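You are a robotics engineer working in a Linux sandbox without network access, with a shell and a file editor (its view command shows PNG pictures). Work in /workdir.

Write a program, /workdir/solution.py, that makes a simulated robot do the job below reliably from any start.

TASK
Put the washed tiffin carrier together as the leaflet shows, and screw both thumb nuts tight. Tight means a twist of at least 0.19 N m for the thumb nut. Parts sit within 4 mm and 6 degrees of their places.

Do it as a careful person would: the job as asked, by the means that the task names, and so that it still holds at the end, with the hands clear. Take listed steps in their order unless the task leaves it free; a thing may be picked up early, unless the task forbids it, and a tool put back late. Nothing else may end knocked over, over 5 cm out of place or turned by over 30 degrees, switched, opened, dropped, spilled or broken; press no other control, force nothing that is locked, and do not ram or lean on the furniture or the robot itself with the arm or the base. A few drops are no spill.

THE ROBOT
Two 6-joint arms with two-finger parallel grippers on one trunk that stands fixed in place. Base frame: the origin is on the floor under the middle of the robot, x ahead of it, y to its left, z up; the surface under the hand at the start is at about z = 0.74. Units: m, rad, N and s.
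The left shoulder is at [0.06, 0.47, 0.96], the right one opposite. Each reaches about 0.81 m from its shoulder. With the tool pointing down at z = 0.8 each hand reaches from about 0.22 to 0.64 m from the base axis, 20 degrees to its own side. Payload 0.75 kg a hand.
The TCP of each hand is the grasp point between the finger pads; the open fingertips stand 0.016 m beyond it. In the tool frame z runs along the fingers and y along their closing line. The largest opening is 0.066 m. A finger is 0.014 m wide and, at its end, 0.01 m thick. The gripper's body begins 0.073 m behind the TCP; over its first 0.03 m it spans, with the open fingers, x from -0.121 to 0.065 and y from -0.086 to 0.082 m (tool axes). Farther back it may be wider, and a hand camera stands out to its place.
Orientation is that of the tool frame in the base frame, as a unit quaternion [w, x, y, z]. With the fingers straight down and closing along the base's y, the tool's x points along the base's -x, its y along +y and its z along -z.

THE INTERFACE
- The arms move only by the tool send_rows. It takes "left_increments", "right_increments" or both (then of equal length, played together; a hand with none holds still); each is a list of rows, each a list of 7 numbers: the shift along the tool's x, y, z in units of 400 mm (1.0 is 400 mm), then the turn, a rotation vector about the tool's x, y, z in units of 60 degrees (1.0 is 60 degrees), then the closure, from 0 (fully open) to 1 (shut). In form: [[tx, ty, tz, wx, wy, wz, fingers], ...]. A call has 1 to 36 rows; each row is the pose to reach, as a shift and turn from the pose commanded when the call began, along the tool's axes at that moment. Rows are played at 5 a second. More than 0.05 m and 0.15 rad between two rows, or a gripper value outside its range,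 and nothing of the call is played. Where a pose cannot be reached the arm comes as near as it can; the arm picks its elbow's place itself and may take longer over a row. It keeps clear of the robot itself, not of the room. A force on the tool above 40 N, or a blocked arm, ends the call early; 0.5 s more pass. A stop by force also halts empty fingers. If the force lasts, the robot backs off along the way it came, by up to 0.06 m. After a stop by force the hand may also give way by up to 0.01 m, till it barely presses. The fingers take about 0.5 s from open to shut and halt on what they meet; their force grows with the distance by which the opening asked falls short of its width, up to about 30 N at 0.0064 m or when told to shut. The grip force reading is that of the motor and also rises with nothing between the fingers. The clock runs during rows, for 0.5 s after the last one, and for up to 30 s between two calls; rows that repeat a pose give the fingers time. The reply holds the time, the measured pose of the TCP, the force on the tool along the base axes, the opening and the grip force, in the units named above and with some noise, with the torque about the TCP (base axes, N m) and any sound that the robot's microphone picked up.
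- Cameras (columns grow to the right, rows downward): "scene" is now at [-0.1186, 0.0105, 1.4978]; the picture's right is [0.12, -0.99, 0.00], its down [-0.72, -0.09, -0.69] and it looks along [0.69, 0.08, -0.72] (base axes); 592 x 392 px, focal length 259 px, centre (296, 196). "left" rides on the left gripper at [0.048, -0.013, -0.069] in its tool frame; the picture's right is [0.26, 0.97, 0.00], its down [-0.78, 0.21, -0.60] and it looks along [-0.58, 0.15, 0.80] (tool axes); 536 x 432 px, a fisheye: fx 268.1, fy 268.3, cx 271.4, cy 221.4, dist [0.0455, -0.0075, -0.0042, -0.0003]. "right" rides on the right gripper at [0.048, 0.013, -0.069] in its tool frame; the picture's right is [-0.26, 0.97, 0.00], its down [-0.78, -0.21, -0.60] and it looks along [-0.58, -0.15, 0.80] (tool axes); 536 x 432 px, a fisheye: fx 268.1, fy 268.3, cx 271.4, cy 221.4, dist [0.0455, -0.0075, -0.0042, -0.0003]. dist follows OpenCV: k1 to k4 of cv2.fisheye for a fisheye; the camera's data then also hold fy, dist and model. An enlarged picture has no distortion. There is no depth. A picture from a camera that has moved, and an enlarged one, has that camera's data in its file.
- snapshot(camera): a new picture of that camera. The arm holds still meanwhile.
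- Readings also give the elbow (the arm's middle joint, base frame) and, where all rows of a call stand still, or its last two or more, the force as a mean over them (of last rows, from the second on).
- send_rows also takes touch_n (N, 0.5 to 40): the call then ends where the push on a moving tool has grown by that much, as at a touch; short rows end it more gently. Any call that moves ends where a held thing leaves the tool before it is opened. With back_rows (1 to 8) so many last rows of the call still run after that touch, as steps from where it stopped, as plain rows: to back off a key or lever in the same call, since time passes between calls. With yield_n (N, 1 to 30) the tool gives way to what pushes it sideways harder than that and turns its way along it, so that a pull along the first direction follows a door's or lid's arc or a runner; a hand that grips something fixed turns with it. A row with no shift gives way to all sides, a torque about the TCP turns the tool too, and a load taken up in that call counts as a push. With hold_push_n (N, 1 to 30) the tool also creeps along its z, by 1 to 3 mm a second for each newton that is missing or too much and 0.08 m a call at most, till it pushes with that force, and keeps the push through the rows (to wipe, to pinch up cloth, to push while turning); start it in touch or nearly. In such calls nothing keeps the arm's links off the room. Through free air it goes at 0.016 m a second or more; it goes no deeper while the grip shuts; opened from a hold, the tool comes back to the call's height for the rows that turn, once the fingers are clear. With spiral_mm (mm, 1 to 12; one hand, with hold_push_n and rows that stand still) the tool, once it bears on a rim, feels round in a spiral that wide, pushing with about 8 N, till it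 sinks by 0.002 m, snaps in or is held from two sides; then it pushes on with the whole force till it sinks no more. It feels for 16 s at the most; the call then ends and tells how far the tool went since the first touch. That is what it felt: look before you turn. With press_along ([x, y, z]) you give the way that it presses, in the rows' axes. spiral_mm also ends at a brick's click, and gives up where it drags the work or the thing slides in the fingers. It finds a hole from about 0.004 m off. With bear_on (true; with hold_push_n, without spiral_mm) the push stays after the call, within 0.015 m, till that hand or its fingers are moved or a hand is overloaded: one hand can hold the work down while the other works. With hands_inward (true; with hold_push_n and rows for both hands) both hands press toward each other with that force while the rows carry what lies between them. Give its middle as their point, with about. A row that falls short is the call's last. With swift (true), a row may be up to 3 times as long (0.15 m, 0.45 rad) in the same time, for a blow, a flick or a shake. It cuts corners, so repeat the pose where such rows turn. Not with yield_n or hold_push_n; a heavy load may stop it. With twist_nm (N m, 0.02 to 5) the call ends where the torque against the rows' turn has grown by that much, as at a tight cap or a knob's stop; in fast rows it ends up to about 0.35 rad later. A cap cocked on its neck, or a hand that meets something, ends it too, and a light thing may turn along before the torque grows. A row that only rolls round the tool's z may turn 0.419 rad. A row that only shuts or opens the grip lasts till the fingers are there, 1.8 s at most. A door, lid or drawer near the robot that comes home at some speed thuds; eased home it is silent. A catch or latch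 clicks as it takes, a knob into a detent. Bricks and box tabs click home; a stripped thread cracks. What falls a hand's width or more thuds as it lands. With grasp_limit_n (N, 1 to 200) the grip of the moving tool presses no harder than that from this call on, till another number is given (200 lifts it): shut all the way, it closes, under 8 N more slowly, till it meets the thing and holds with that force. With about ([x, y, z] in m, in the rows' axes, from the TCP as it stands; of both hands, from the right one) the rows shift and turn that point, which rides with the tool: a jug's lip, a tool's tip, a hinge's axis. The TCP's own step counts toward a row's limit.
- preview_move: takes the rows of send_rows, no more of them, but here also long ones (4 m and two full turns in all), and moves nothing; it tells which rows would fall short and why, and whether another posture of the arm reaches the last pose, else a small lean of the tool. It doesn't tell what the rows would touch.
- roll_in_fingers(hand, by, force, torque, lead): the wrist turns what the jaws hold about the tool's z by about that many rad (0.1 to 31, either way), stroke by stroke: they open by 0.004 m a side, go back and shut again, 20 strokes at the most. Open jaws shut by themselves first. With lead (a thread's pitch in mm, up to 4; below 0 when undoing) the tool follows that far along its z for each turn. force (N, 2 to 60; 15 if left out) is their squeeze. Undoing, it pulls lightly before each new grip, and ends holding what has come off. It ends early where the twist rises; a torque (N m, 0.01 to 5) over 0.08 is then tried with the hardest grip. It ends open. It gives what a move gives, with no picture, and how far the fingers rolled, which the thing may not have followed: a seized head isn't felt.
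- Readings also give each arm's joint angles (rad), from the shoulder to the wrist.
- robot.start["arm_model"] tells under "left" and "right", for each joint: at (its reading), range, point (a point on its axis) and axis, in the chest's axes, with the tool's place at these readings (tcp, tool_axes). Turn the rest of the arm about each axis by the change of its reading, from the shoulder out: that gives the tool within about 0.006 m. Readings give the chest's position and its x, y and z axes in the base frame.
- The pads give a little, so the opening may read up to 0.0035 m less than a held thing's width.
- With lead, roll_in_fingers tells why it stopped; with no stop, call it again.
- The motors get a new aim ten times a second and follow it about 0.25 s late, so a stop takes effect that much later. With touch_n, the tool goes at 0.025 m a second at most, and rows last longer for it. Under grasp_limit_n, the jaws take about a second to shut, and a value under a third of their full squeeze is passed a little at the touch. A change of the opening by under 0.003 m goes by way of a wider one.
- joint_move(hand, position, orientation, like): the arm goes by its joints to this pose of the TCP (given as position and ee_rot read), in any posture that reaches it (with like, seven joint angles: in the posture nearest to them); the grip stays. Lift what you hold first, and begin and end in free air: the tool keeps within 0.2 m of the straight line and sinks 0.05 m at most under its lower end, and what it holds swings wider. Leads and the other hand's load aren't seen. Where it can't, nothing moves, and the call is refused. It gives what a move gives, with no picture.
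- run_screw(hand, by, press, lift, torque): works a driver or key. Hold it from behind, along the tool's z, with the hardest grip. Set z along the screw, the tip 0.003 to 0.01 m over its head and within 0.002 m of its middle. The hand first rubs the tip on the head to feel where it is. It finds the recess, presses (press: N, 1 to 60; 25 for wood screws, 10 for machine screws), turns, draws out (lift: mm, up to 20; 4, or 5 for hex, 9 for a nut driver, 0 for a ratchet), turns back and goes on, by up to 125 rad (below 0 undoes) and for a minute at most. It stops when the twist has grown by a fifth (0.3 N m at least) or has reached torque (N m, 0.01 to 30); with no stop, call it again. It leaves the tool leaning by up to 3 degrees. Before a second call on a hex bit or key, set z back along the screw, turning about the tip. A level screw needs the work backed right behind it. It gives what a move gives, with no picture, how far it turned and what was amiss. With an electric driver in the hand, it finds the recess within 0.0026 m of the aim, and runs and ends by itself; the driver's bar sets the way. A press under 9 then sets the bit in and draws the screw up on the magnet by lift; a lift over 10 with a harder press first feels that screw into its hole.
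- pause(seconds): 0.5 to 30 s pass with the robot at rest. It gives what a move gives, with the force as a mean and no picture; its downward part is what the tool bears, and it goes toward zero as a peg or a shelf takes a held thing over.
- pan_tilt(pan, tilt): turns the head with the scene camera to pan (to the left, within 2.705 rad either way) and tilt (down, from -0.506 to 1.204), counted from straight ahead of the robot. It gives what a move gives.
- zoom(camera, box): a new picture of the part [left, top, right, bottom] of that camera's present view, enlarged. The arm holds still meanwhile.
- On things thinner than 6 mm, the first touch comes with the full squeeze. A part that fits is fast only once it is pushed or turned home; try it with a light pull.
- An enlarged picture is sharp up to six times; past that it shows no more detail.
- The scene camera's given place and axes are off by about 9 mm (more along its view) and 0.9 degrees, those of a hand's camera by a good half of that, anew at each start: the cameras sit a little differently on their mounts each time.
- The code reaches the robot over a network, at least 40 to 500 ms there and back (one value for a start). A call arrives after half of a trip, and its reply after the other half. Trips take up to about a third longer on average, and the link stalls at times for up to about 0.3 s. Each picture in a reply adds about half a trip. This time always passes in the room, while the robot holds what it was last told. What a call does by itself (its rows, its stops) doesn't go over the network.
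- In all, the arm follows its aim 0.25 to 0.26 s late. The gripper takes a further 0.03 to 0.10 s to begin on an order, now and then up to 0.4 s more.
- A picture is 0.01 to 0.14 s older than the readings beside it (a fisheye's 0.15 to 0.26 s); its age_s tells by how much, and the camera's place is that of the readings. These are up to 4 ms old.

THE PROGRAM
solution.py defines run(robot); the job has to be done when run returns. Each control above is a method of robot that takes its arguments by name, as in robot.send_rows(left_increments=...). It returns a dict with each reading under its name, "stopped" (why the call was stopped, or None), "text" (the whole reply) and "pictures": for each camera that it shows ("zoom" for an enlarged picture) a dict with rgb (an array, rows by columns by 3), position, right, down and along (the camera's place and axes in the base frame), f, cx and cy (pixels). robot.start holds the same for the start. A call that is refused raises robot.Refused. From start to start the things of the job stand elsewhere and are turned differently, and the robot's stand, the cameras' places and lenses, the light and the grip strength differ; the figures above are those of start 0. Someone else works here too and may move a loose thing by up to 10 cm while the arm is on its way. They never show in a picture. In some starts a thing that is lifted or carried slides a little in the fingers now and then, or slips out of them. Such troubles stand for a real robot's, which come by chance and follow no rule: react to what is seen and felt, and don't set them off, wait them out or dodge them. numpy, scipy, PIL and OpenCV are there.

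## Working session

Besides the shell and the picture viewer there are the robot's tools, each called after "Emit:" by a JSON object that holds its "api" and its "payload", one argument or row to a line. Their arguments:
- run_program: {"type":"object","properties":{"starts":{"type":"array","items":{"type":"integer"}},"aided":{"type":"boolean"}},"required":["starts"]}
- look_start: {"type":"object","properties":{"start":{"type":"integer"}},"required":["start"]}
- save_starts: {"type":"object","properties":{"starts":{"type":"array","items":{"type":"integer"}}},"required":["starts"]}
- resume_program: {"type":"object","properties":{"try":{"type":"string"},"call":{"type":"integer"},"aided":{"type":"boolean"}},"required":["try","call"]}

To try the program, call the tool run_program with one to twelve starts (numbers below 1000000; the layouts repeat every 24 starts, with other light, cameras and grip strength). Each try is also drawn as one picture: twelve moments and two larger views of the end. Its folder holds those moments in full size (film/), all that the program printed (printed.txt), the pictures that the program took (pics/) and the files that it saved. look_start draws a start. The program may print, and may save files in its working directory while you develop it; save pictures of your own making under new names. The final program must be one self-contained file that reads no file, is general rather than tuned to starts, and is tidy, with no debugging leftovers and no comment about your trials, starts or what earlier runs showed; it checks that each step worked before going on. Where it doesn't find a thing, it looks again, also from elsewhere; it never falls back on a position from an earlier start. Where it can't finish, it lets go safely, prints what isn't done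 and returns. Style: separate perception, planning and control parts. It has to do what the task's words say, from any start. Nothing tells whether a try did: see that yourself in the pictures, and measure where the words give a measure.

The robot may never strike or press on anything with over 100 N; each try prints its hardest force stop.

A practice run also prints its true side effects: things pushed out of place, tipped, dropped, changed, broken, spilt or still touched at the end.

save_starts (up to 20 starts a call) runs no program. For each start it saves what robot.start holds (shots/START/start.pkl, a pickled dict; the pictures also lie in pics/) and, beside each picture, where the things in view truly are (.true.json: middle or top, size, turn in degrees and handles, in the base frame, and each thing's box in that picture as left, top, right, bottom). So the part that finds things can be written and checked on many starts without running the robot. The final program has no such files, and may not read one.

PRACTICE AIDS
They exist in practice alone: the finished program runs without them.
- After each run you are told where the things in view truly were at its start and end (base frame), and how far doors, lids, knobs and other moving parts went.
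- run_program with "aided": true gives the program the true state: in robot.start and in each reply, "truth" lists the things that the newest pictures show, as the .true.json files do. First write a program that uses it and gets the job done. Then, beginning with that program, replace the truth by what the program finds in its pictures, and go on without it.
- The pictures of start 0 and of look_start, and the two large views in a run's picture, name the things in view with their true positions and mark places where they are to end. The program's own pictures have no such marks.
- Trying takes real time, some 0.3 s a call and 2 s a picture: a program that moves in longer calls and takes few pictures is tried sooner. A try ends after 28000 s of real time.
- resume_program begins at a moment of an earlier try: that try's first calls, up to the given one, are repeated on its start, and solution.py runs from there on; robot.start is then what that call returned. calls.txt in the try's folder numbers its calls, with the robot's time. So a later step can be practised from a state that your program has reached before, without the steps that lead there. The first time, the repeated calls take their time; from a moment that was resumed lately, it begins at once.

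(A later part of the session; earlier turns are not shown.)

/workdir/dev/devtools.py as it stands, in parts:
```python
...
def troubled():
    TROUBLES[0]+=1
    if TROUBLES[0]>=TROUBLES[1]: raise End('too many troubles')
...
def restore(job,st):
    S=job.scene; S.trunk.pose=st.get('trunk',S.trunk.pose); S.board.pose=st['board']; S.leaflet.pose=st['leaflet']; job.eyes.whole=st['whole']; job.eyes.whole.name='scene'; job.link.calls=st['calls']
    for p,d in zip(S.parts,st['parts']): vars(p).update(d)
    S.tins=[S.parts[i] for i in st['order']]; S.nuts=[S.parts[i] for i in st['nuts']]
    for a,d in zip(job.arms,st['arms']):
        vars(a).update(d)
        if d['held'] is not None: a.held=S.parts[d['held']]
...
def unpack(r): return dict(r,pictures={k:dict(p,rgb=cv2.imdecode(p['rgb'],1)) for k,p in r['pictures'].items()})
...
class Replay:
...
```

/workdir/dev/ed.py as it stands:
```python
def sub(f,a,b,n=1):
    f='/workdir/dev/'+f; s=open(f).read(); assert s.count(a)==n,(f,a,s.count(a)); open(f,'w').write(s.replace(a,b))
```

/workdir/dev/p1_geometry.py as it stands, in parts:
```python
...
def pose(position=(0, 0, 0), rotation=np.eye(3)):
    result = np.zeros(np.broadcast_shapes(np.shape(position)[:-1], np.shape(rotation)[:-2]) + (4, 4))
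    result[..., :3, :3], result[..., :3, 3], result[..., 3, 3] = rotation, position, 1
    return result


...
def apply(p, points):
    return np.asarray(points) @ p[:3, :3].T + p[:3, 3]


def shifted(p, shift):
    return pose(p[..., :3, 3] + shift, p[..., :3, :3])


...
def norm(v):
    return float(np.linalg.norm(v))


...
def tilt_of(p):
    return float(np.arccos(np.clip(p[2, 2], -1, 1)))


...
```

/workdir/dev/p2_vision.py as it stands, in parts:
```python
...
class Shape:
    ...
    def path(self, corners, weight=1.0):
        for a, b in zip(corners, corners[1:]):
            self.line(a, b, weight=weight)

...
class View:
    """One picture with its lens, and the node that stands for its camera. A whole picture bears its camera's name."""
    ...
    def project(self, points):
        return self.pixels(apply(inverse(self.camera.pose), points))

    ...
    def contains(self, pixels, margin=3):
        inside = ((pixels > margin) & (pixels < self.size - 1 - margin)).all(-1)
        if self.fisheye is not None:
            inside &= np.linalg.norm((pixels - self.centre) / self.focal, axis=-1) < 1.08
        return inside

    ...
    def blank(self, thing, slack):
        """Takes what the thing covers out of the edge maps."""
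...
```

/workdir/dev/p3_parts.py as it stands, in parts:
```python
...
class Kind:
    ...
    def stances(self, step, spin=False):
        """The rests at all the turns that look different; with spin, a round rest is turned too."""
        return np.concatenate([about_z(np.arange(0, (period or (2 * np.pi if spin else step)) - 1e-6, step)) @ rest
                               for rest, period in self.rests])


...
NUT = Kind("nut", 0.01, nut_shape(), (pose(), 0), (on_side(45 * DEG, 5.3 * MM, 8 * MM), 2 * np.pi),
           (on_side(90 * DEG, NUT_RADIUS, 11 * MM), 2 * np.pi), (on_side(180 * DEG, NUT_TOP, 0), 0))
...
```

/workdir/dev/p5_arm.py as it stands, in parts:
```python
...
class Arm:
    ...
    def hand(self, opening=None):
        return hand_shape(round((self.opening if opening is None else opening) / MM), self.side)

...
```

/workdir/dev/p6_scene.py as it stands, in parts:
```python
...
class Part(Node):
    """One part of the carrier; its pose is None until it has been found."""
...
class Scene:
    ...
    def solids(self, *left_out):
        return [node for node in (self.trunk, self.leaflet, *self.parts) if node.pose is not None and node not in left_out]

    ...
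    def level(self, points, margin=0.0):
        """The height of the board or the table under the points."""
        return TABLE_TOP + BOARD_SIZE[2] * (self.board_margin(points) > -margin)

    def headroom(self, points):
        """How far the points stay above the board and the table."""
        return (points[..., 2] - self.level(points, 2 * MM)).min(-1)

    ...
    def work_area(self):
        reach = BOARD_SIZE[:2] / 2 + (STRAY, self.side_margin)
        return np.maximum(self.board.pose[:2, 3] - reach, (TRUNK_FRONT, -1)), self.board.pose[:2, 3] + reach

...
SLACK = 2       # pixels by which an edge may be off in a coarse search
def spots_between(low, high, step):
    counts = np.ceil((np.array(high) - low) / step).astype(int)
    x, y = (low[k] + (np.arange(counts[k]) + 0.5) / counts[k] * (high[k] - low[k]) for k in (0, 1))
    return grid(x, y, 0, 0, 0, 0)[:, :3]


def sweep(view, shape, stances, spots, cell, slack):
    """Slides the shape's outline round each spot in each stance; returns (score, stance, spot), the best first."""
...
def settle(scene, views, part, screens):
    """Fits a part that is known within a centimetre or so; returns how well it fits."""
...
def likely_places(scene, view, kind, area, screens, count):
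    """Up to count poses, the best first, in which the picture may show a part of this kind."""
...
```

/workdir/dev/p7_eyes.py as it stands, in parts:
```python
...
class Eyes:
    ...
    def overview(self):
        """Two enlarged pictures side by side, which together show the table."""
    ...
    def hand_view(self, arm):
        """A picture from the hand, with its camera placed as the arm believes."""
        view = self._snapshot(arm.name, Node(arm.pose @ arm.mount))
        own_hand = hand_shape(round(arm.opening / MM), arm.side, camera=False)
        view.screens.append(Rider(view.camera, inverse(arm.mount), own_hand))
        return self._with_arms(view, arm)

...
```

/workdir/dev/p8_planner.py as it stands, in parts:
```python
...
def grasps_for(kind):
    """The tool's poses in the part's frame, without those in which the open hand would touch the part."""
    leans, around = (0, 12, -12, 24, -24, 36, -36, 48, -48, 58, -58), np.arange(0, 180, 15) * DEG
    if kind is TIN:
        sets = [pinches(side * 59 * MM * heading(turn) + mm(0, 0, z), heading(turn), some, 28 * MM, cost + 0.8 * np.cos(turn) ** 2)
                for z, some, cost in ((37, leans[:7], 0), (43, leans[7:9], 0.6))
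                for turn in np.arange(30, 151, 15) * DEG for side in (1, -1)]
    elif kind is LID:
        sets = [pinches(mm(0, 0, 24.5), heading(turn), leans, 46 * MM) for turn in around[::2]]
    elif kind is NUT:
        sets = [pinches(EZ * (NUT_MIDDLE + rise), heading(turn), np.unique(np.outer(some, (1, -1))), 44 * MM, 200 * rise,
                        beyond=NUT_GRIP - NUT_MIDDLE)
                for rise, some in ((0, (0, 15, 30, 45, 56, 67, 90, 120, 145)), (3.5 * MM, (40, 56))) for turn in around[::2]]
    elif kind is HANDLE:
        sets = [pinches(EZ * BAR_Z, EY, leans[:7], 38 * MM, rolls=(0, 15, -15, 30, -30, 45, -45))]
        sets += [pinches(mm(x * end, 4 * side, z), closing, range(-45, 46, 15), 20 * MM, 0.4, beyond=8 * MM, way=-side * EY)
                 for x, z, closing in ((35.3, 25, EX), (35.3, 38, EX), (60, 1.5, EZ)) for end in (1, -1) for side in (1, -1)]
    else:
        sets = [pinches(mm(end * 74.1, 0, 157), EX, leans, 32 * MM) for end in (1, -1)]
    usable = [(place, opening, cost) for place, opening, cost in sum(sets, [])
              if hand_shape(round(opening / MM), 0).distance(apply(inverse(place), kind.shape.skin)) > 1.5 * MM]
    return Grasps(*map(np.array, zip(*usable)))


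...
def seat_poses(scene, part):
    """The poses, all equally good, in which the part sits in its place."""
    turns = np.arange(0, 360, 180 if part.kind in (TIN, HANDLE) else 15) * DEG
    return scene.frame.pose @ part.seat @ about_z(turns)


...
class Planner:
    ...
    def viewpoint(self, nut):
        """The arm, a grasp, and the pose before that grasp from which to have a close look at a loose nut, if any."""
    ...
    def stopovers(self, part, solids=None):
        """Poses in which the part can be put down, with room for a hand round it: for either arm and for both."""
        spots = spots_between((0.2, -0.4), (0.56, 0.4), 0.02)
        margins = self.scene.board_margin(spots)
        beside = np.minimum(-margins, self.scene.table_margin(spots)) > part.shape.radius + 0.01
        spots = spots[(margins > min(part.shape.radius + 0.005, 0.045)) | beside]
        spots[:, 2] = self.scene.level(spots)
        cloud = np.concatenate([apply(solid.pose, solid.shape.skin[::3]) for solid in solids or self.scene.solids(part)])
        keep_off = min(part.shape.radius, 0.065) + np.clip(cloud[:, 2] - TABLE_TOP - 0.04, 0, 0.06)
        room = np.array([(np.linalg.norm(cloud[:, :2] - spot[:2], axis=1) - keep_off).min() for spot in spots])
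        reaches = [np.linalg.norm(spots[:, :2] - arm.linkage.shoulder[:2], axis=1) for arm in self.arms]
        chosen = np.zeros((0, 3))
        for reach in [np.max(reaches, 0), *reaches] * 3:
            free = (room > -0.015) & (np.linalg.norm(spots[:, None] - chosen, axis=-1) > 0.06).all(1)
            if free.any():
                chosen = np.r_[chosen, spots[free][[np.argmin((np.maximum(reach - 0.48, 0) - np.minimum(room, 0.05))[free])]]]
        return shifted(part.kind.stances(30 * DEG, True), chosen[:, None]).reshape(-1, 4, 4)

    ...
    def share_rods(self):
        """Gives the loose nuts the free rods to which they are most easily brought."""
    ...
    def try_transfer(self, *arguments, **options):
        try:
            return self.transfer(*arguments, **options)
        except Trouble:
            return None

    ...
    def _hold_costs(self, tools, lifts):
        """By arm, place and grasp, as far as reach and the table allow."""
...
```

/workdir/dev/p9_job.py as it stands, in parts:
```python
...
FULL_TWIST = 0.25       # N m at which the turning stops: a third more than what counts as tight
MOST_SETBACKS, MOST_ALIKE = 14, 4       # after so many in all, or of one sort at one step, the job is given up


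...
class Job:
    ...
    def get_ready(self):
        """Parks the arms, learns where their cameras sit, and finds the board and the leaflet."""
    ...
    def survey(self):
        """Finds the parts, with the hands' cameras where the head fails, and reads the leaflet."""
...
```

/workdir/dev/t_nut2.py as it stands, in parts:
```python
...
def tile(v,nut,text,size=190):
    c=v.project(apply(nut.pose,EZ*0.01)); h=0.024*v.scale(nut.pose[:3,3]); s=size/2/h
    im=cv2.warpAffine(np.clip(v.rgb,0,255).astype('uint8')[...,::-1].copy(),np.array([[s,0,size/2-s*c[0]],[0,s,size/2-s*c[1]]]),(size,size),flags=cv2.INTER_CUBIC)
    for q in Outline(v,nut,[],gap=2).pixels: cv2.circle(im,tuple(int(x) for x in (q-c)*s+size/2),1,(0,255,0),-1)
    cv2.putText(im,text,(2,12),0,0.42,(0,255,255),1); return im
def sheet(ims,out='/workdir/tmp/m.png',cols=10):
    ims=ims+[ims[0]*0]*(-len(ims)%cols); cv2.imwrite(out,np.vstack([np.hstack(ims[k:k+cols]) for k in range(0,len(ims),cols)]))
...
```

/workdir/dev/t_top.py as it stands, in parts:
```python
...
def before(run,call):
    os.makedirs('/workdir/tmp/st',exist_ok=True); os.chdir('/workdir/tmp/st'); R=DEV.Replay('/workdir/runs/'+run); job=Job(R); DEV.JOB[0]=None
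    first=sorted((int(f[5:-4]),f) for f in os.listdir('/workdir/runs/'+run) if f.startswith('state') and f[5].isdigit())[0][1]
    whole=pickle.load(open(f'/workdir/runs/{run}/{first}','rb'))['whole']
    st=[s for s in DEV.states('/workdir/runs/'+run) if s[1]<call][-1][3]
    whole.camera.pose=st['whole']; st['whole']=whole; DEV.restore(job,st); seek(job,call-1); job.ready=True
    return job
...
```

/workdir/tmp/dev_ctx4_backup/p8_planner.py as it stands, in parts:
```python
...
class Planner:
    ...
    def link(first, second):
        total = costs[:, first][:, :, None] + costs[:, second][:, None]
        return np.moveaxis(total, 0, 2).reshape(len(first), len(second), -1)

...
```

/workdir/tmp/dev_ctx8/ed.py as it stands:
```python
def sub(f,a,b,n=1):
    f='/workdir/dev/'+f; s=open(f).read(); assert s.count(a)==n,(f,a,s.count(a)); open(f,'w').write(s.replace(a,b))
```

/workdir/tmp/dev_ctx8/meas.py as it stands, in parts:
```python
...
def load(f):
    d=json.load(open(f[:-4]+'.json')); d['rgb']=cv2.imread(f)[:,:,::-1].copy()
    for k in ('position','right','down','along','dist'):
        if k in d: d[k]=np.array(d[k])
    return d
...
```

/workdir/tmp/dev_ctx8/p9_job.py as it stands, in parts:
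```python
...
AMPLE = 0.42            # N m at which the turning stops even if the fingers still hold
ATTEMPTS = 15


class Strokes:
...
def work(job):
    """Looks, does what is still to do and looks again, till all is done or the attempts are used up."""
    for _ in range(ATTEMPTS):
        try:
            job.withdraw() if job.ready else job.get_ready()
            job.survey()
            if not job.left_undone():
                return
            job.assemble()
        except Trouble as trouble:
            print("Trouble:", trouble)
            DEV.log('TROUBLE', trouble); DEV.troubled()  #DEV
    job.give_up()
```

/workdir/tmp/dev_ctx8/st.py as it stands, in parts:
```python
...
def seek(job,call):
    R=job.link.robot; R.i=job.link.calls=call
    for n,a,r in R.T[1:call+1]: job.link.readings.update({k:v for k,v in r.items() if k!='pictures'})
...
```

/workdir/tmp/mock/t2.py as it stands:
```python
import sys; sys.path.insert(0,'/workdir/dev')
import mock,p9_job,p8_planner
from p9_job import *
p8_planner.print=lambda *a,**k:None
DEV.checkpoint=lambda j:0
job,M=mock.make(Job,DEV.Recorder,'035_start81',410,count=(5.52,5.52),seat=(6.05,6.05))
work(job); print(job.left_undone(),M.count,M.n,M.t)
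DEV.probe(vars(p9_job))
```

```bash
cd /workdir/dev; cat > t_lost.py <<'EOF'
from t_top import *
DEV.log=lambda *a:None
import p6_scene,p8_planner
p6_scene.print=lambda *a,**k:a[0].strip().startswith('likely') and print(*a)
if sys.argv[1]=='167':
    job=before('040_start167',668); S=job.scene; R=job.link.robot
    k=[i for i,t in enumerate(R.T) if i>660 and t[0]=='zoom' and t[1]['camera']=='scene' and R.T[i+1][0]=='zoom'][0]; seek(job,k)
    nut=[n for n in S.nuts if not n.seated][0]; nut.pose=None; S.side_margin=0.19
    v=job.eyes.overview()
    for s in S.solids()+v.screens: v.blank(s,SLACK)
    t=time.process_time(); P=likely_places(S,v,NUT,S.work_area(),S.solids(),4); print([(p[:3,3].round(3),round(tilt_of(p)/DEG)) for p in P],time.process_time()-t)
    print([u for u in job.link.readings['truth'] if 'nut' in u['name']])
    nut.pose=shifted(NUT.rests[-1][0],(0.347,0.367,0.74)); job.planner.share_rods(); t=time.process_time()
    print(job.planner.viewpoint(nut)[0].name)
    for xy in ((0.347,0.367,0.74),(0.3,-0.2,0.75),(0.5,0.15,0.75),(0.45,-0.4,0.75)):
        nut.pose=shifted(NUT.rests[-1][0],xy); tr=job.planner.try_transfer(nut,seat_poses(S,nut),seats=True); print(tr and (tr.arm.name,tr.seats,round(tr.cost,2),round(tilt_of(tr.goal)/DEG),round(180-tilt_of(nut.pose@tr.grasp)/DEG)),time.process_time()-t)
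else:
    run='040_start154'; R=DEV.Replay('/workdir/runs/'+run)
    for k in [i for i,t in enumerate(R.T) if t[0]=='snapshot' and t[1]['camera']!='scene' and R.T[i-1][0]=='snapshot' and 20<i<45]:
        job=before(run,k+1); S=job.scene; seek(job,k); arm=job.arms[R.T[k][1]['camera']=='right']
        S.nuts[1].pose=None; v=job.eyes.hand_view(arm)
        for s in S.solids()+v.screens: v.blank(s,SLACK)
        P=likely_places(S,v,NUT,S.work_area(),S.solids(),4); print(k,arm.name,[(p[:3,3].round(3),round(tilt_of(p)/DEG)) for p in P])
EOF
python t_lost.py 154 > /tmp/o1.txt 2>&1 & python t_lost.py 167 2>&1 | tail -22 | cut -c1-250; wait; tail -12 /tmp/o1.txt | cut -c1-250; sed -n '/def seek/,/^def /p' st.py | head -12
```

```text
   likely nut [(0.18, 45), (0.45, 45), (0.66, 90), (0.23, 45)]
[(array([ 0.686, -0.214,  0.753]), 90), (array([ 0.558, -0.121,  0.755]), 45)] 0.999322853
[{'name': 'thumb nut', 'centre': [0.361, -0.118, 0.929], 'size': [0.026, 0.026, 0.017], 'yaw': -141.0, 'tilt': 0, 'foot_top_z': [0.92, 0.937]}, {'name': 'thumb nut', 'centre': [0.35, 0.362, 0.748], 'size': [0.026, 0.026, 0.017], 'yaw': 119.0, 'tilt':
left
None 2.189108088
None 3.5017213019999995
None 5.303215357000001
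None 7.162835728000001
                           ~~~~~~~~~~~~~~~~~~^^^^^
  File "/workdir/dev/p7_eyes.py", line 110, in hand_view
    view = self._snapshot(arm.name, Node(arm.pose @ arm.mount))
  File "/workdir/dev/p7_eyes.py", line 23, in _snapshot
    return View(self.link.call("snapshot", camera=name)["pictures"][name], camera, name)
                ~~~~~~~~~~~~~~^^^^^^^^^^^^^^^^^^^^^^^^^
  File "/workdir/dev/p5_arm.py", line 27, in call
    reply = getattr(self.robot, control)(**arguments)
  File "/workdir/dev/devtools.py", line 75, in call
    if n!=name: raise End(f'tape has {n} at {s.i}, asked {name}')
                ^^^^^^^^^^^^^^^^^^^^^^^^^^^^^^^^^^^^^^^^^^^^^^^^^
devtools.End: tape has zoom at 28, asked snapshot
def seek(job,call):
    R=job.link.robot; R.i=job.link.calls=call
    for n,a,r in R.T[1:call+1]: job.link.readings.update({k:v for k,v in r.items() if k!='pictures'})
def why(job,part,place,lift=LIFT,top=6):
```

```bash
cd /workdir/dev; sed -i 's/seek(job,k); arm=job.arms/seek(job,k-1); arm=job.arms/' t_lost.py; cat > t_up.py <<'EOF'
from t_top import *
from t_nut2 import tile,sheet
DEV.log=lambda *a:None
job=before('040_start167',668); S=job.scene; R=job.link.robot
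k=[i for i,t in enumerate(R.T) if i>660 and t[0]=='zoom' and t[1]['camera']=='scene' and R.T[i+1][0]=='zoom'][0]; seek(job,k-1)
print([(u['tilt'],u['foot_top_z']) for u in job.link.readings['truth'] if 'nut' in u['name']], k, R.T[k][1],R.T[k+1][1])
nut=[n for n in S.nuts if not n.seated][0]; nut.pose=None; S.side_margin=0.19
v=job.eyes.overview(); ims=[]
for s in S.solids()+v.screens: v.blank(s,SLACK)
print(S.work_area()); spots=spots_between(*S.work_area(),0.1); spots[:,2]=S.level(spots)
F=sweep(v,NUT.mark,NUT.stances(45*DEG),spots,0.1,SLACK); print([(round(float(f),2),round(tilt_of(s)/DEG),p.round(3).tolist()) for f,s,p in F[:8]])
for rest,_ in NUT.rests:
    nut.pose=shifted(rest,(0.347,0.367,0.74)); ims.append(tile(v,nut,'start',300)); f=settle(S,[v],nut,S.solids(nut)); ims.append(tile(v,nut,'%.2f %d'%(f,tilt_of(nut.pose)/DEG),300))
sheet(ims,cols=4)
EOF
python t_lost.py 154 > /tmp/o1.txt 2>&1 & python t_up.py 2>&1 | tail -22 | cut -c1-450; wait; tail -12 /tmp/o1.txt | cut -c1-250
```

```text
[(0, [0.92, 0.937]), (180, [0.74, 0.757])] 668 {'camera': 'scene', 'box': [98.66666666666667, 155.0943076922754, 296.0, 285.76097435894206]} {'camera': 'scene', 'box': [296.0, 155.0943076922754, 493.33333333333337, 285.76097435894206]}
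(array([ 0.15 , -0.632]), array([0.695, 0.408]))
[(0.87, 180, [0.344, 0.371, 0.74]), (0.85, 0, [0.341, 0.368, 0.74]), (0.84, 180, [0.341, 0.368, 0.74]), (0.83, 0, [0.341, 0.368, 0.74]), (0.82, 90, [0.339, 0.366, 0.74]), (0.79, 45, [0.337, 0.366, 0.74]), (0.78, 90, [0.339, 0.366, 0.74]), (0.77, 90, [0.339, 0.366, 0.74])]
   likely nut [(0.44, 90), (0.62, 90), (0.27, 39), (0.61, 45)]
27 left [(array([0.495, 0.042, 0.763]), 90), (array([0.46 , 0.095, 0.755]), 45), (array([0.254, 0.16 , 0.763]), 90)]
   likely nut [(0.81, 48), (0.58, 90), (0.37, 90), (0.58, 47)]
39 right [(array([ 0.237, -0.279,  0.748]), 48), (array([ 0.22 , -0.271,  0.753]), 90), (array([ 0.229, -0.287,  0.746]), 47)]
```

View /workdir/tmp/m.png

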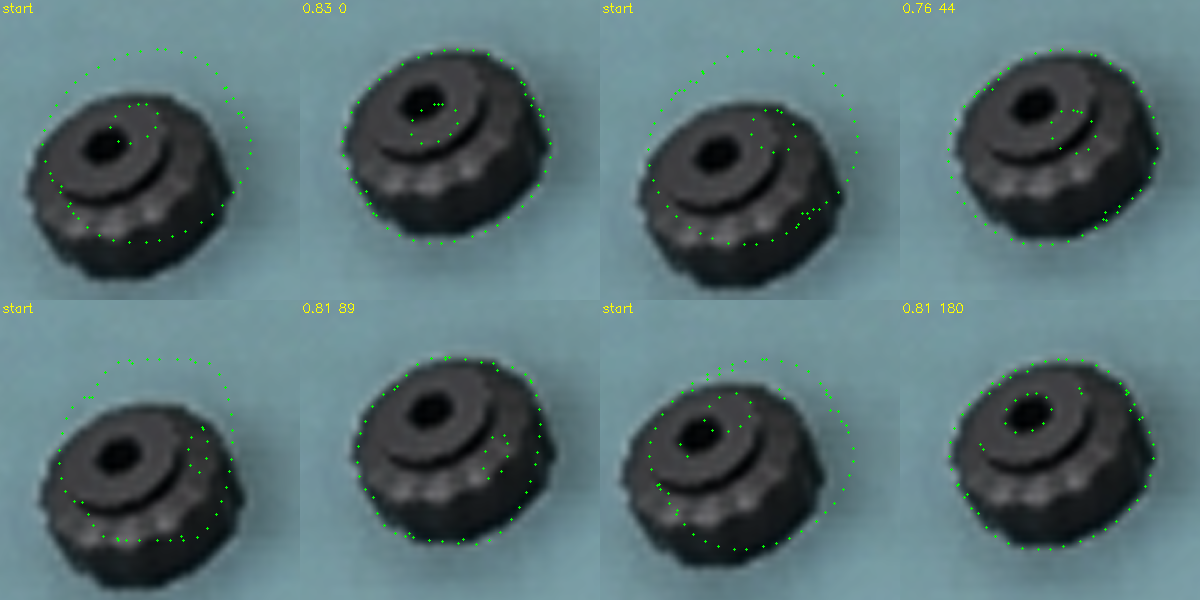

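```bash
cd /workdir/dev; cat > t_up2.py <<'EOF'
from t_top import *
DEV.log=lambda *a:None
job=before('040_start167',668); S=job.scene; P=job.planner
nut=[n for n in S.nuts if not n.seated][0]; G=grasps_for(NUT)
lean=np.round(np.degrees(np.arccos(-G.poses[:,2,2]))).astype(int); print(dict(zip(*np.unique(lean,return_counts=True))))
for name,rest in zip(('up','45','90','180'),[r for r,_ in NUT.rests]):
    place=shifted(rest,(0.347,0.3,0.74)); tools=place[None,None]@G.poses; c=P._hold_costs(tools,np.array([0.04])).min(0)[0]
    print(name,{int(l):round(float(c[lean==l].min()),2) for l in np.unique(lean)},[round(S.headroom(apply(t,job.arms[0].hand(0.044).skin))*1000,1) for t in tools[0][lean>=120][:8]])
EOF
python t_up2.py 2>&1 | tail -22 | cut -c1-450
```

```text
{np.int64(0): np.int64(12), np.int64(15): np.int64(24), np.int64(30): np.int64(24), np.int64(40): np.int64(24), np.int64(45): np.int64(24), np.int64(56): np.int64(48), np.int64(67): np.int64(24), np.int64(90): np.int64(24), np.int64(120): np.int64(24), np.int64(145): np.int64(24)}
up {0: 0.03, 15: 0.03, 30: 0.11, 40: 0.19, 45: 0.31, 56: 0.55, 67: inf, 90: inf, 120: inf, 145: inf} [np.float64(-197.1), np.float64(-197.1), np.float64(-129.3), np.float64(-169.0), np.float64(-169.0), np.float64(-139.3), np.float64(-207.1), np.float64(-207.1)]
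45 {0: 0.47, 15: 0.11, 30: 0.03, 40: 0.0, 45: 0.03, 56: 0.08, 67: 0.19, 90: 0.44, 120: inf, 145: inf} [np.float64(-70.9), np.float64(-132.0), np.float64(-30.8), np.float64(-81.6), np.float64(-221.7), np.float64(-221.7), np.float64(-224.0), np.float64(-224.0)]
90 {0: inf, 15: inf, 30: inf, 40: 0.56, 45: 0.48, 56: 0.14, 67: 0.06, 90: 0.03, 120: 0.15, 145: 0.93} [np.float64(1.9), np.float64(-38.0), np.float64(3.6), np.float64(4.8), np.float64(-205.1), np.float64(-205.1), np.float64(-144.2), np.float64(-173.3)]
180 {0: inf, 15: inf, 30: inf, 40: inf, 45: inf, 56: inf, 67: inf, 90: inf, 120: inf, 145: inf} [np.float64(-4.7), np.float64(-3.8), np.float64(-67.0), np.float64(-23.9), np.float64(-13.9), np.float64(-57.0), np.float64(-3.8), np.float64(-2.4)]
```

```bash
cd /workdir/dev; cat > /tmp/e1.py <<'EOF'
import sys; sys.path.insert(0,'/workdir/dev')
from ed import sub
sub('p8_planner.py','''44 * MM, 200 * rise,
                        beyond=NUT_GRIP - NUT_MIDDLE)
                for rise, some in ((0, (0, 15, 30, 45, 56, 67, 90, 120, 145)), (3.5 * MM, (40, 56))) for turn in around[::2]]''','''44 * MM, 200 * abs(rise),
                        beyond=NUT_GRIP - NUT_MIDDLE)
                for rise, some in ((0, (0, 15, 30, 45, 56, 67, 90, 120)), (3.5 * MM, (40, 56)), (-5 * MM, (130, 145)))
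                for turn in around[::2]]''')
sub('p8_planner.py','''        return shifted(part.kind.stances(30 * DEG, True), chosen[:, None]).reshape(-1, 4, 4)''','''        stances = part.kind.stances(30 * DEG, True)
        return shifted(stances[stances[:, 2, 2] > -0.5], chosen[:, None]).reshape(-1, 4, 4)''')
EOF
python /tmp/e1.py; sed -i 's/\[0\]; seek(job,k)$/[0]; seek(job,k-1)/' t_lost.py; python t_up2.py 2>&1 | tail -2 | cut -c1-200 & python t_lost.py 167 2>&1 | tail -22 | cut -c1-250; wait
```

```text
90 {0: inf, 15: inf, 30: inf, 40: 0.56, 45: 0.48, 56: 0.14, 67: 0.06, 90: 0.03, 120: 0.15, 130: 0.25, 145: 0.94} [np.float64(3.6), np.float64(4.8), np.float64(-205.1), np.float64(-205.1), np.float64(-
180 {0: inf, 15: inf, 30: inf, 40: inf, 45: inf, 56: inf, 67: inf, 90: inf, 120: inf, 130: 0.42, 145: 0.14} [np.float64(-67.0), np.float64(-23.9), np.float64(-13.9), np.float64(-57.0), np.float64(-67.
   likely nut [(0.81, 180), (0.37, 46)]
[(array([0.343, 0.37 , 0.757]), 180)] 1.4241269489999997
[{'name': 'thumb nut', 'centre': [0.361, -0.118, 0.929], 'size': [0.026, 0.026, 0.017], 'yaw': -141.0, 'tilt': 0, 'foot_top_z': [0.92, 0.937]}, {'name': 'thumb nut', 'centre': [0.35, 0.362, 0.748], 'size': [0.026, 0.026, 0.017], 'yaw': 119.0, 'tilt':
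left
   plan nut [(0, 228, 0, 96), (0, 5, 96, 18)] [0.92, 1.83, 0.94, 1.32] 122
('left', False, np.float64(5.02), 90, 35) 3.4365426759999997
   plan nut [(1, 228, 0, 344), (1, 4, 344, 1)] [1.31, 2.14, 1.15, 6.22] 710
   plan nut [(1, 228, 0, 345), (1, 5, 345, 109), (1, 12, 109, 7)] [1.31, 2.06, 1.01, 0.94, 0.78, 0.85] 1319
('right', False, np.float64(6.95), 90, 35) 13.705501266
None 15.626527181999998
   plan nut [(1, 228, 0, 344), (1, 4, 344, 1)] [0.92, 2.14, 1.15, 6.22] 717
   plan nut [(1, 228, 0, 345), (1, 5, 345, 109), (1, 12, 109, 7)] [0.92, 2.06, 1.01, 0.94, 0.78, 0.85] 1326
('right', False, np.float64(6.57), 90, 35) 26.290451652
```

```bash
cd /workdir/dev; cat > t_first2.py <<'EOF'
"""Nut candidates in the first overview of runs, and their fits in the recorded head close-ups."""
from t_top import *
import re,p6_scene
DEV.log=lambda *a:None; p6_scene.print=lambda *a,**k:0
for run in sys.argv[1:]:
    os.chdir('/workdir/tmp/st'); R=DEV.Replay('/workdir/runs/'+run); job=Job(R); DEV.JOB[0]=None
    first=sorted((int(f[5:-4]),f) for f in os.listdir('/workdir/runs/'+run) if f.startswith('state') and f[5].isdigit())[0]
    DEV.restore(job,pickle.load(open(f'/workdir/runs/{run}/{first[1]}','rb'))); S=job.scene
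    ks=[i for i,t in enumerate(R.T[:first[0]]) if t[0]=='zoom' and t[1]['camera']=='scene' and abs(t[1]['box'][0]-98.67)<0.1]
    seek(job,ks[-1]-1); known=[n.pose for n in S.nuts]
    for n in S.nuts: n.pose=None
    v=job.eyes.overview()
    for s in S.solids()+v.screens: v.blank(s,SLACK)
    P=likely_places(S,v,NUT,S.work_area(),S.solids(),5); out=[]
    for c,old in re.findall(r'#(\d+) +nut sweep \S+ fit (\S+)',open(f'/workdir/runs/{run}/log.txt').read()):
        c=int(c)
        if c>first[0] or R.T[c][1]['camera']!='scene': continue
        p=DEV.unpack(R.T[c][2])['pictures']['zoom']; near=View(p,job.eyes.whole.camera)
        cands=[q for q in P if near.contains(near.project(q[:3,3]),60)]
        if not cands: out.append(old+'>none'); continue
        n=Part(NUT); n.pose=min(cands,key=lambda q:norm(near.project(q[:3,3])-near.size/2)); f=settle(S,[near],n,S.solids()); out.append('%s>%.2f/%d'%(old,f,tilt_of(n.pose)/DEG))
    print(run,len(P),out,[u['tilt'] for u in R.start['truth'] if 'nut' in u['name']],flush=True)
EOF
python t_first2.py 039_start{120,123,126,129,131,132,133,134} > /tmp/o1.txt 2>&1 & python t_first2.py 039_start{136,137,138,143} 040_start{147,154,155,159,167} 2>&1 | tail -22 | cut -c1-250; wait; cat /tmp/o1.txt
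```

```text
039_start136 2 ['0.84>0.84/0', '0.77>0.77/25'] [19, 0]
039_start137 2 ['0.83>0.83/0', '0.35>0.55/44', '0.43>0.43/44'] [0, 19]
039_start138 5 ['0.82>0.82/0', '0.83>0.83/0'] [0, 0]
039_start143 4 ['0.83>0.83/0', '0.80>0.80/0'] [0, 0]
040_start147 5 ['0.84>0.84/0', '0.84>0.84/0'] [0, 0]
040_start154 1 ['0.84>0.84/0'] [0, 47]
040_start155 2 ['0.85>0.85/0'] [0, 93]
040_start159 2 ['0.84>0.84/0', '0.77>0.82/0'] [0, 0]
040_start167 3 ['0.83>0.83/0', '0.71>0.79/0'] [0, 0]
039_start120 3 ['0.83>0.83/0', '0.85>0.85/0'] [0, 0]
039_start123 2 ['0.85>0.85/0', '0.85>0.85/0'] [0, 0]
039_start126 3 ['0.82>0.82/0', '0.79>0.79/0'] [0, 0]
039_start129 3 ['0.84>0.84/0', '0.84>0.84/0'] [0, 0]
039_start131 2 ['0.84>0.84/0'] [0, 93]
039_start132 2 ['0.84>0.84/0', '0.83>0.83/0'] [0, 0]
039_start133 4 ['0.84>0.84/0'] [0, 19]
039_start134 3 ['0.85>0.85/0', '0.80>0.80/22'] [18, 0]
```

```bash
cd /workdir/dev; sed -n '/def survey/,/def read_leaflet/p;/^def work/,$p' p9_job.py; cat > t_surv2.py <<'EOF'
"""Replays start-up and first survey as far as the tape agrees."""
import os; os.environ['OMP_NUM_THREADS']=os.environ['OPENBLAS_NUM_THREADS']='1'
import sys,io,contextlib; from p9_job import *
DEV.SHOW[0]=False; DEV.log=lambda *a:None
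os.chdir('/workdir/tmp/st')
for run in sys.argv[1:]:
    R=DEV.Replay('/workdir/runs/'+run); job=Job(R); DEV.JOB[0]=None; buf=io.StringIO()
    with contextlib.redirect_stdout(buf):
        try: job.get_ready(); job.survey(); r='ok'
        except DEV.End as e: r=e
    print(run,r,R.i,[p.pose is not None for p in job.scene.parts])
EOF
python t_surv2.py 040_start147 040_start155 040_start159 & (python ../tmp/mock/t2.py 2>&1 | tail -2); wait
```

```text
    def survey(self):
        """Finds the parts, with the hands' cameras where the head fails, and reads the leaflet."""
        scene, eyes = self.scene, self.eyes
        missing = lambda: [part for part in scene.parts if part.pose is None]
        self.check_scene()
        for arm in self.arms:
            for lookout in lookouts(arm)[:2] if not arm.error.postures else ():
                self.look_from(arm, lookout, missing())
            self.park(arm)
        self.look_closely(scene.nuts)
        if sought := missing():
            scene.side_margin = min(scene.side_margin + 0.08, 0.26)
            eyes.search(eyes.overview(), sought, scene.work_area())
            self.look_closely(sought)
        for poses in zip(*map(lookouts, self.arms)):
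            for arm, lookout in zip(self.arms, poses):
                if sought := missing():
                    self.look_from(arm, lookout, sought)
                    self.park(arm)
                    self.look_closely(sought)
        for nut in scene.nuts:
            if nut.pose is None and scene.lid.seated:
                eyes.find_on_lid(nut)
                self.look_closely([nut])
        if scene.lid.seat is None and all(tin.pose is not None for tin in scene.tins):
            self.read_leaflet()
        if scene.lid.seat is None or scene.frame.pose is None:
            raise Trouble("the frame and the tins were not all found")

    def look_from(self, arm, lookout, parts):
        try:
            self.travel(arm, lookout)
        except Trouble:
            if arm.command is None:
                raise
            return
        self.eyes.observe([arm])
        if parts:
            self.eyes.search(self.eyes.hand_view(arm), parts, self.scene.work_area())

    def look_closely(self, parts):
        """Makes sure how those loose nuts among the parts lie that seem tipped over or may be propped up."""
        for nut in [part for part in parts if part.kind is NUT and part.pose is not None and not part.seated]:
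            if (tilt_of(nut.pose) > 0 or self.scene.propped(nut)) and (viewpoint := self.planner.viewpoint(nut)):
                arm, grasp, tool = viewpoint
                self.travel(arm, tool)
                if not self.eyes.examine(arm, nut):
                    self.planner.failed.append((arm, grasp))
                self.park(arm)

    def read_leaflet(self):
def work(job):
    """Looks, does what is still to do and looks again, till all is done or the attempts are used up."""
    setbacks = Counter()
    while setbacks.total() < MOST_SETBACKS and max(setbacks.values(), default=0) < MOST_ALIKE:
        try:
            job.withdraw() if job.ready else job.get_ready()
            job.survey()
            if not job.left_undone():
                return
            job.assemble()
        except Trouble as trouble:
            print("Trouble:", trouble)
            setbacks[str(trouble), len(job.left_undone())] += 1
            DEV.log('TROUBLE', trouble); DEV.troubled()  #DEV
    job.give_up()
      ~~^~~~~~~~~~~~~~~~~~~~~~~~~~~~~~~~~~~~~~~~~~~~~
ValueError: matmul: Input operand 0 does not have enough dimensions (has 0, gufunc core with signature (n?,k),(k,m?)->(n?,m?) requires 1)
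040_start147 ok 36 [True, True, True, True, True, True, True, True]
040_start155 tape has send_rows at 26, asked zoom 26 [True, True, True, True, True, False, False, False]
040_start159 ok 41 [True, True, True, True, True, True, True, True]
```

```bash
cd /workdir/dev; cat > /tmp/e1.py <<'EOF'
import sys; sys.path.insert(0,'/workdir/dev')
from ed import sub
sub('p9_job.py','''    while setbacks.total() < MOST_SETBACKS and max(setbacks.values(), default=0) < MOST_ALIKE:
        try:''','''    for _ in range(ATTEMPTS):
        try:''')
sub('p9_job.py','''            DEV.log('TROUBLE', trouble); DEV.troubled()  #DEV
''','''            DEV.log('TROUBLE', trouble); DEV.troubled()  #DEV
            if max(setbacks.values()) == MOST_ALIKE:
                break
''')
sub('p9_job.py','MOST_SETBACKS, MOST_ALIKE = 14, 4       # after so many in all, or of one sort at one step, the job is given up\n','ATTEMPTS = 15\nMOST_ALIKE = 4          # setbacks of one sort at one step after which the job is given up\n')
EOF
python /tmp/e1.py; python ../tmp/mock/t2.py 2>&1 | tail -12; grep -v "picture\|lugs" ../runs/040_start155/log.txt | head -28 | cut -c1-140; sed -i 's/^    print(run,r,R.i.*/&; print("\\n".join(l[:120] for l in buf.getvalue().splitlines() if "lugs" not in l))/' t_surv2.py; python t_surv2.py 040_start155
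```

```text
    self.play(self.linkage.tool(rows + leads), **options)
    ~~~~~~~~~^^^^^^^^^^^^^^^^^^^^^^^^^^^^^^^^^^^^^^^^^^^^
  File "/workdir/dev/p5_arm.py", line 161, in play
    reply = self.link.call("send_rows", **{self.name + "_increments": rows.tolist()}, **options)
  File "/workdir/dev/p5_arm.py", line 27, in call
    reply = getattr(self.robot, control)(**arguments)
  File "/workdir/dev/devtools.py", line 55, in call
    r=getattr(s.robot,name)(**a); s.put(name,a,r); return r
  File "/workdir/dev/mock.py", line 25, in send_rows
    C=c0@pose(rows[:,:3]*0.4,rot(rows[:,3:6]*60*DEG)); prev=c0; tw=0
      ~~^~~~~~~~~~~~~~~~~~~~~~~~~~~~~~~~~~~~~~~~~~~~~
ValueError: matmul: Input operand 0 does not have enough dimensions (has 0, gufunc core with signature (n?,k),(k,m?)->(n?,m?) requires 1)
   0.9 #2 mount left   -7.6    1.6    6.2 | -0.19  -0.09   0.01 0.8534916949369947
   8.3 #5 mount right    1.2    1.7    0.7 | -0.00  -0.11  -0.38 0.8565800321831215
  15.2 #10    likely tin [(0.82, 0), (0.82, 0), (0.79, 0), (0.51, 1), (0.41, 0)]
  15.2 #11   tin sweep 0.00 fit 0.81 [ 0.525 -0.342  0.751] 0
  15.2 #12   tin sweep 0.00 fit 0.80 [0.496 0.17  0.751] 0
  15.2 #13   tin sweep 0.00 fit 0.81 [0.294 0.152 0.751] 0
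  15.2 #13    likely lid [(0.86, 0), (0.53, 3)]
  15.2 #14   lid sweep 0.00 fit 0.86 [ 0.286 -0.278  0.751] 0
  15.2 #14    likely frame [(0.84, 0)]
  15.2 #15   frame sweep 0.00 fit 0.83 [ 0.372 -0.051  0.751] 0
  15.2 #17    likely tin [(0.82, 0), (0.81, 0), (0.8, 0), (0.51, 1), (0.43, 1)]
  15.2 #18   tin sweep 0.00 fit 0.82 [ 0.524 -0.341  0.75 ] 0
  15.2 #19   tin sweep 0.00 fit 0.81 [0.495 0.171 0.75 ] 0
  15.2 #20   tin sweep 0.00 fit 0.81 [0.294 0.153 0.751] 0
  15.2 #20    likely lid [(0.86, 0), (0.55, 3)]
  15.2 #21   lid sweep 0.00 fit 0.86 [ 0.285 -0.277  0.751] 0
  15.2 #21    likely frame [(0.84, 0)]
  15.2 #22   frame sweep 0.00 fit 0.82 [ 0.371 -0.05   0.751] 0
  15.2 #22    likely handle [(0.77, 1), (0.23, 90), (0.59, 89), (0.79, 0)]
  15.2 #23   handle sweep 0.00 fit 0.04 [0.126 0.365 0.74 ] 0
  15.2 #24   handle sweep 0.00 fit 0.72 [ 0.481 -0.171  0.749] 0
  15.2 #24    likely nut [(0.85, 0), (np.float32(0.36), 45)]
  15.2 #25   nut sweep 0.00 fit 0.85 [ 0.605 -0.055  0.74 ] 0
  39.0 #27 obs left surprise   -5.0    1.6    4.1 | -1.45  -1.36  -0.37 fit 0.81 of 1155 []
  39.0 #28    likely nut [(0.85, 89), (np.float32(-0.09), 90), (0.75, 45), (0.66, 90)]
  39.0 #29   nut sweep 0.00 fit 0.74 [ 0.185 -0.162  0.753] 89
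  45.9 #31 obs left surprise    0.5   -1.1   -1.1 |  0.08  -0.11   0.28 fit 0.80 of 1597 []
  56.7 #34 obs right surprise    2.3    1.5    4.6 | -1.85  -2.00   0.20 fit 0.81 of 1072 []
040_start155 tape has send_rows at 26, asked zoom 26 [True, True, True, True, True, False, False, False]
   likely tin [(0.82, 0), (0.82, 0), (0.79, 0), (0.51, 1), (0.41, 0)]
  tin sweep 0.00 fit 0.81 [ 0.525 -0.342  0.751] 0
  tin sweep 0.00 fit 0.80 [0.496 0.17  0.751] 0
  tin sweep 0.00 fit 0.81 [0.294 0.152 0.751] 0
   likely lid [(0.86, 0), (0.53, 3)]
  lid sweep 0.00 fit 0.86 [ 0.286 -0.278  0.751] 0
   likely frame [(0.84, 0)]
  frame sweep 0.00 fit 0.83 [ 0.372 -0.051  0.751] 0
   likely tin [(0.82, 0), (0.81, 0), (0.8, 0), (0.51, 1), (0.43, 1)]
  tin sweep 0.00 fit 0.82 [ 0.524 -0.341  0.75 ] 0
  tin sweep 0.00 fit 0.81 [0.495 0.171 0.75 ] 0
  tin sweep 0.00 fit 0.81 [0.294 0.153 0.751] 0
   likely lid [(0.86, 0), (0.55, 3)]
  lid sweep 0.00 fit 0.86 [ 0.285 -0.277  0.751] 0
   likely frame [(0.84, 0)]
  frame sweep 0.00 fit 0.82 [ 0.371 -0.05   0.751] 0
   likely handle [(0.77, 1), (0.59, 89), (0.35, 89), (0.54, 1)]
  handle sweep 0.00 fit 0.00 [ 0.471 -0.18   0.75 ] 1
  handle sweep 0.00 fit 0.54 [ 0.511 -0.122  0.763] 89
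  handle sweep 0.00 fit 0.47 [ 0.588 -0.126  0.741] 1
   likely nut [(0.85, 0), (0.62, 45), (0.58, 45), (0.51, 45), (0.47, 90)]
```

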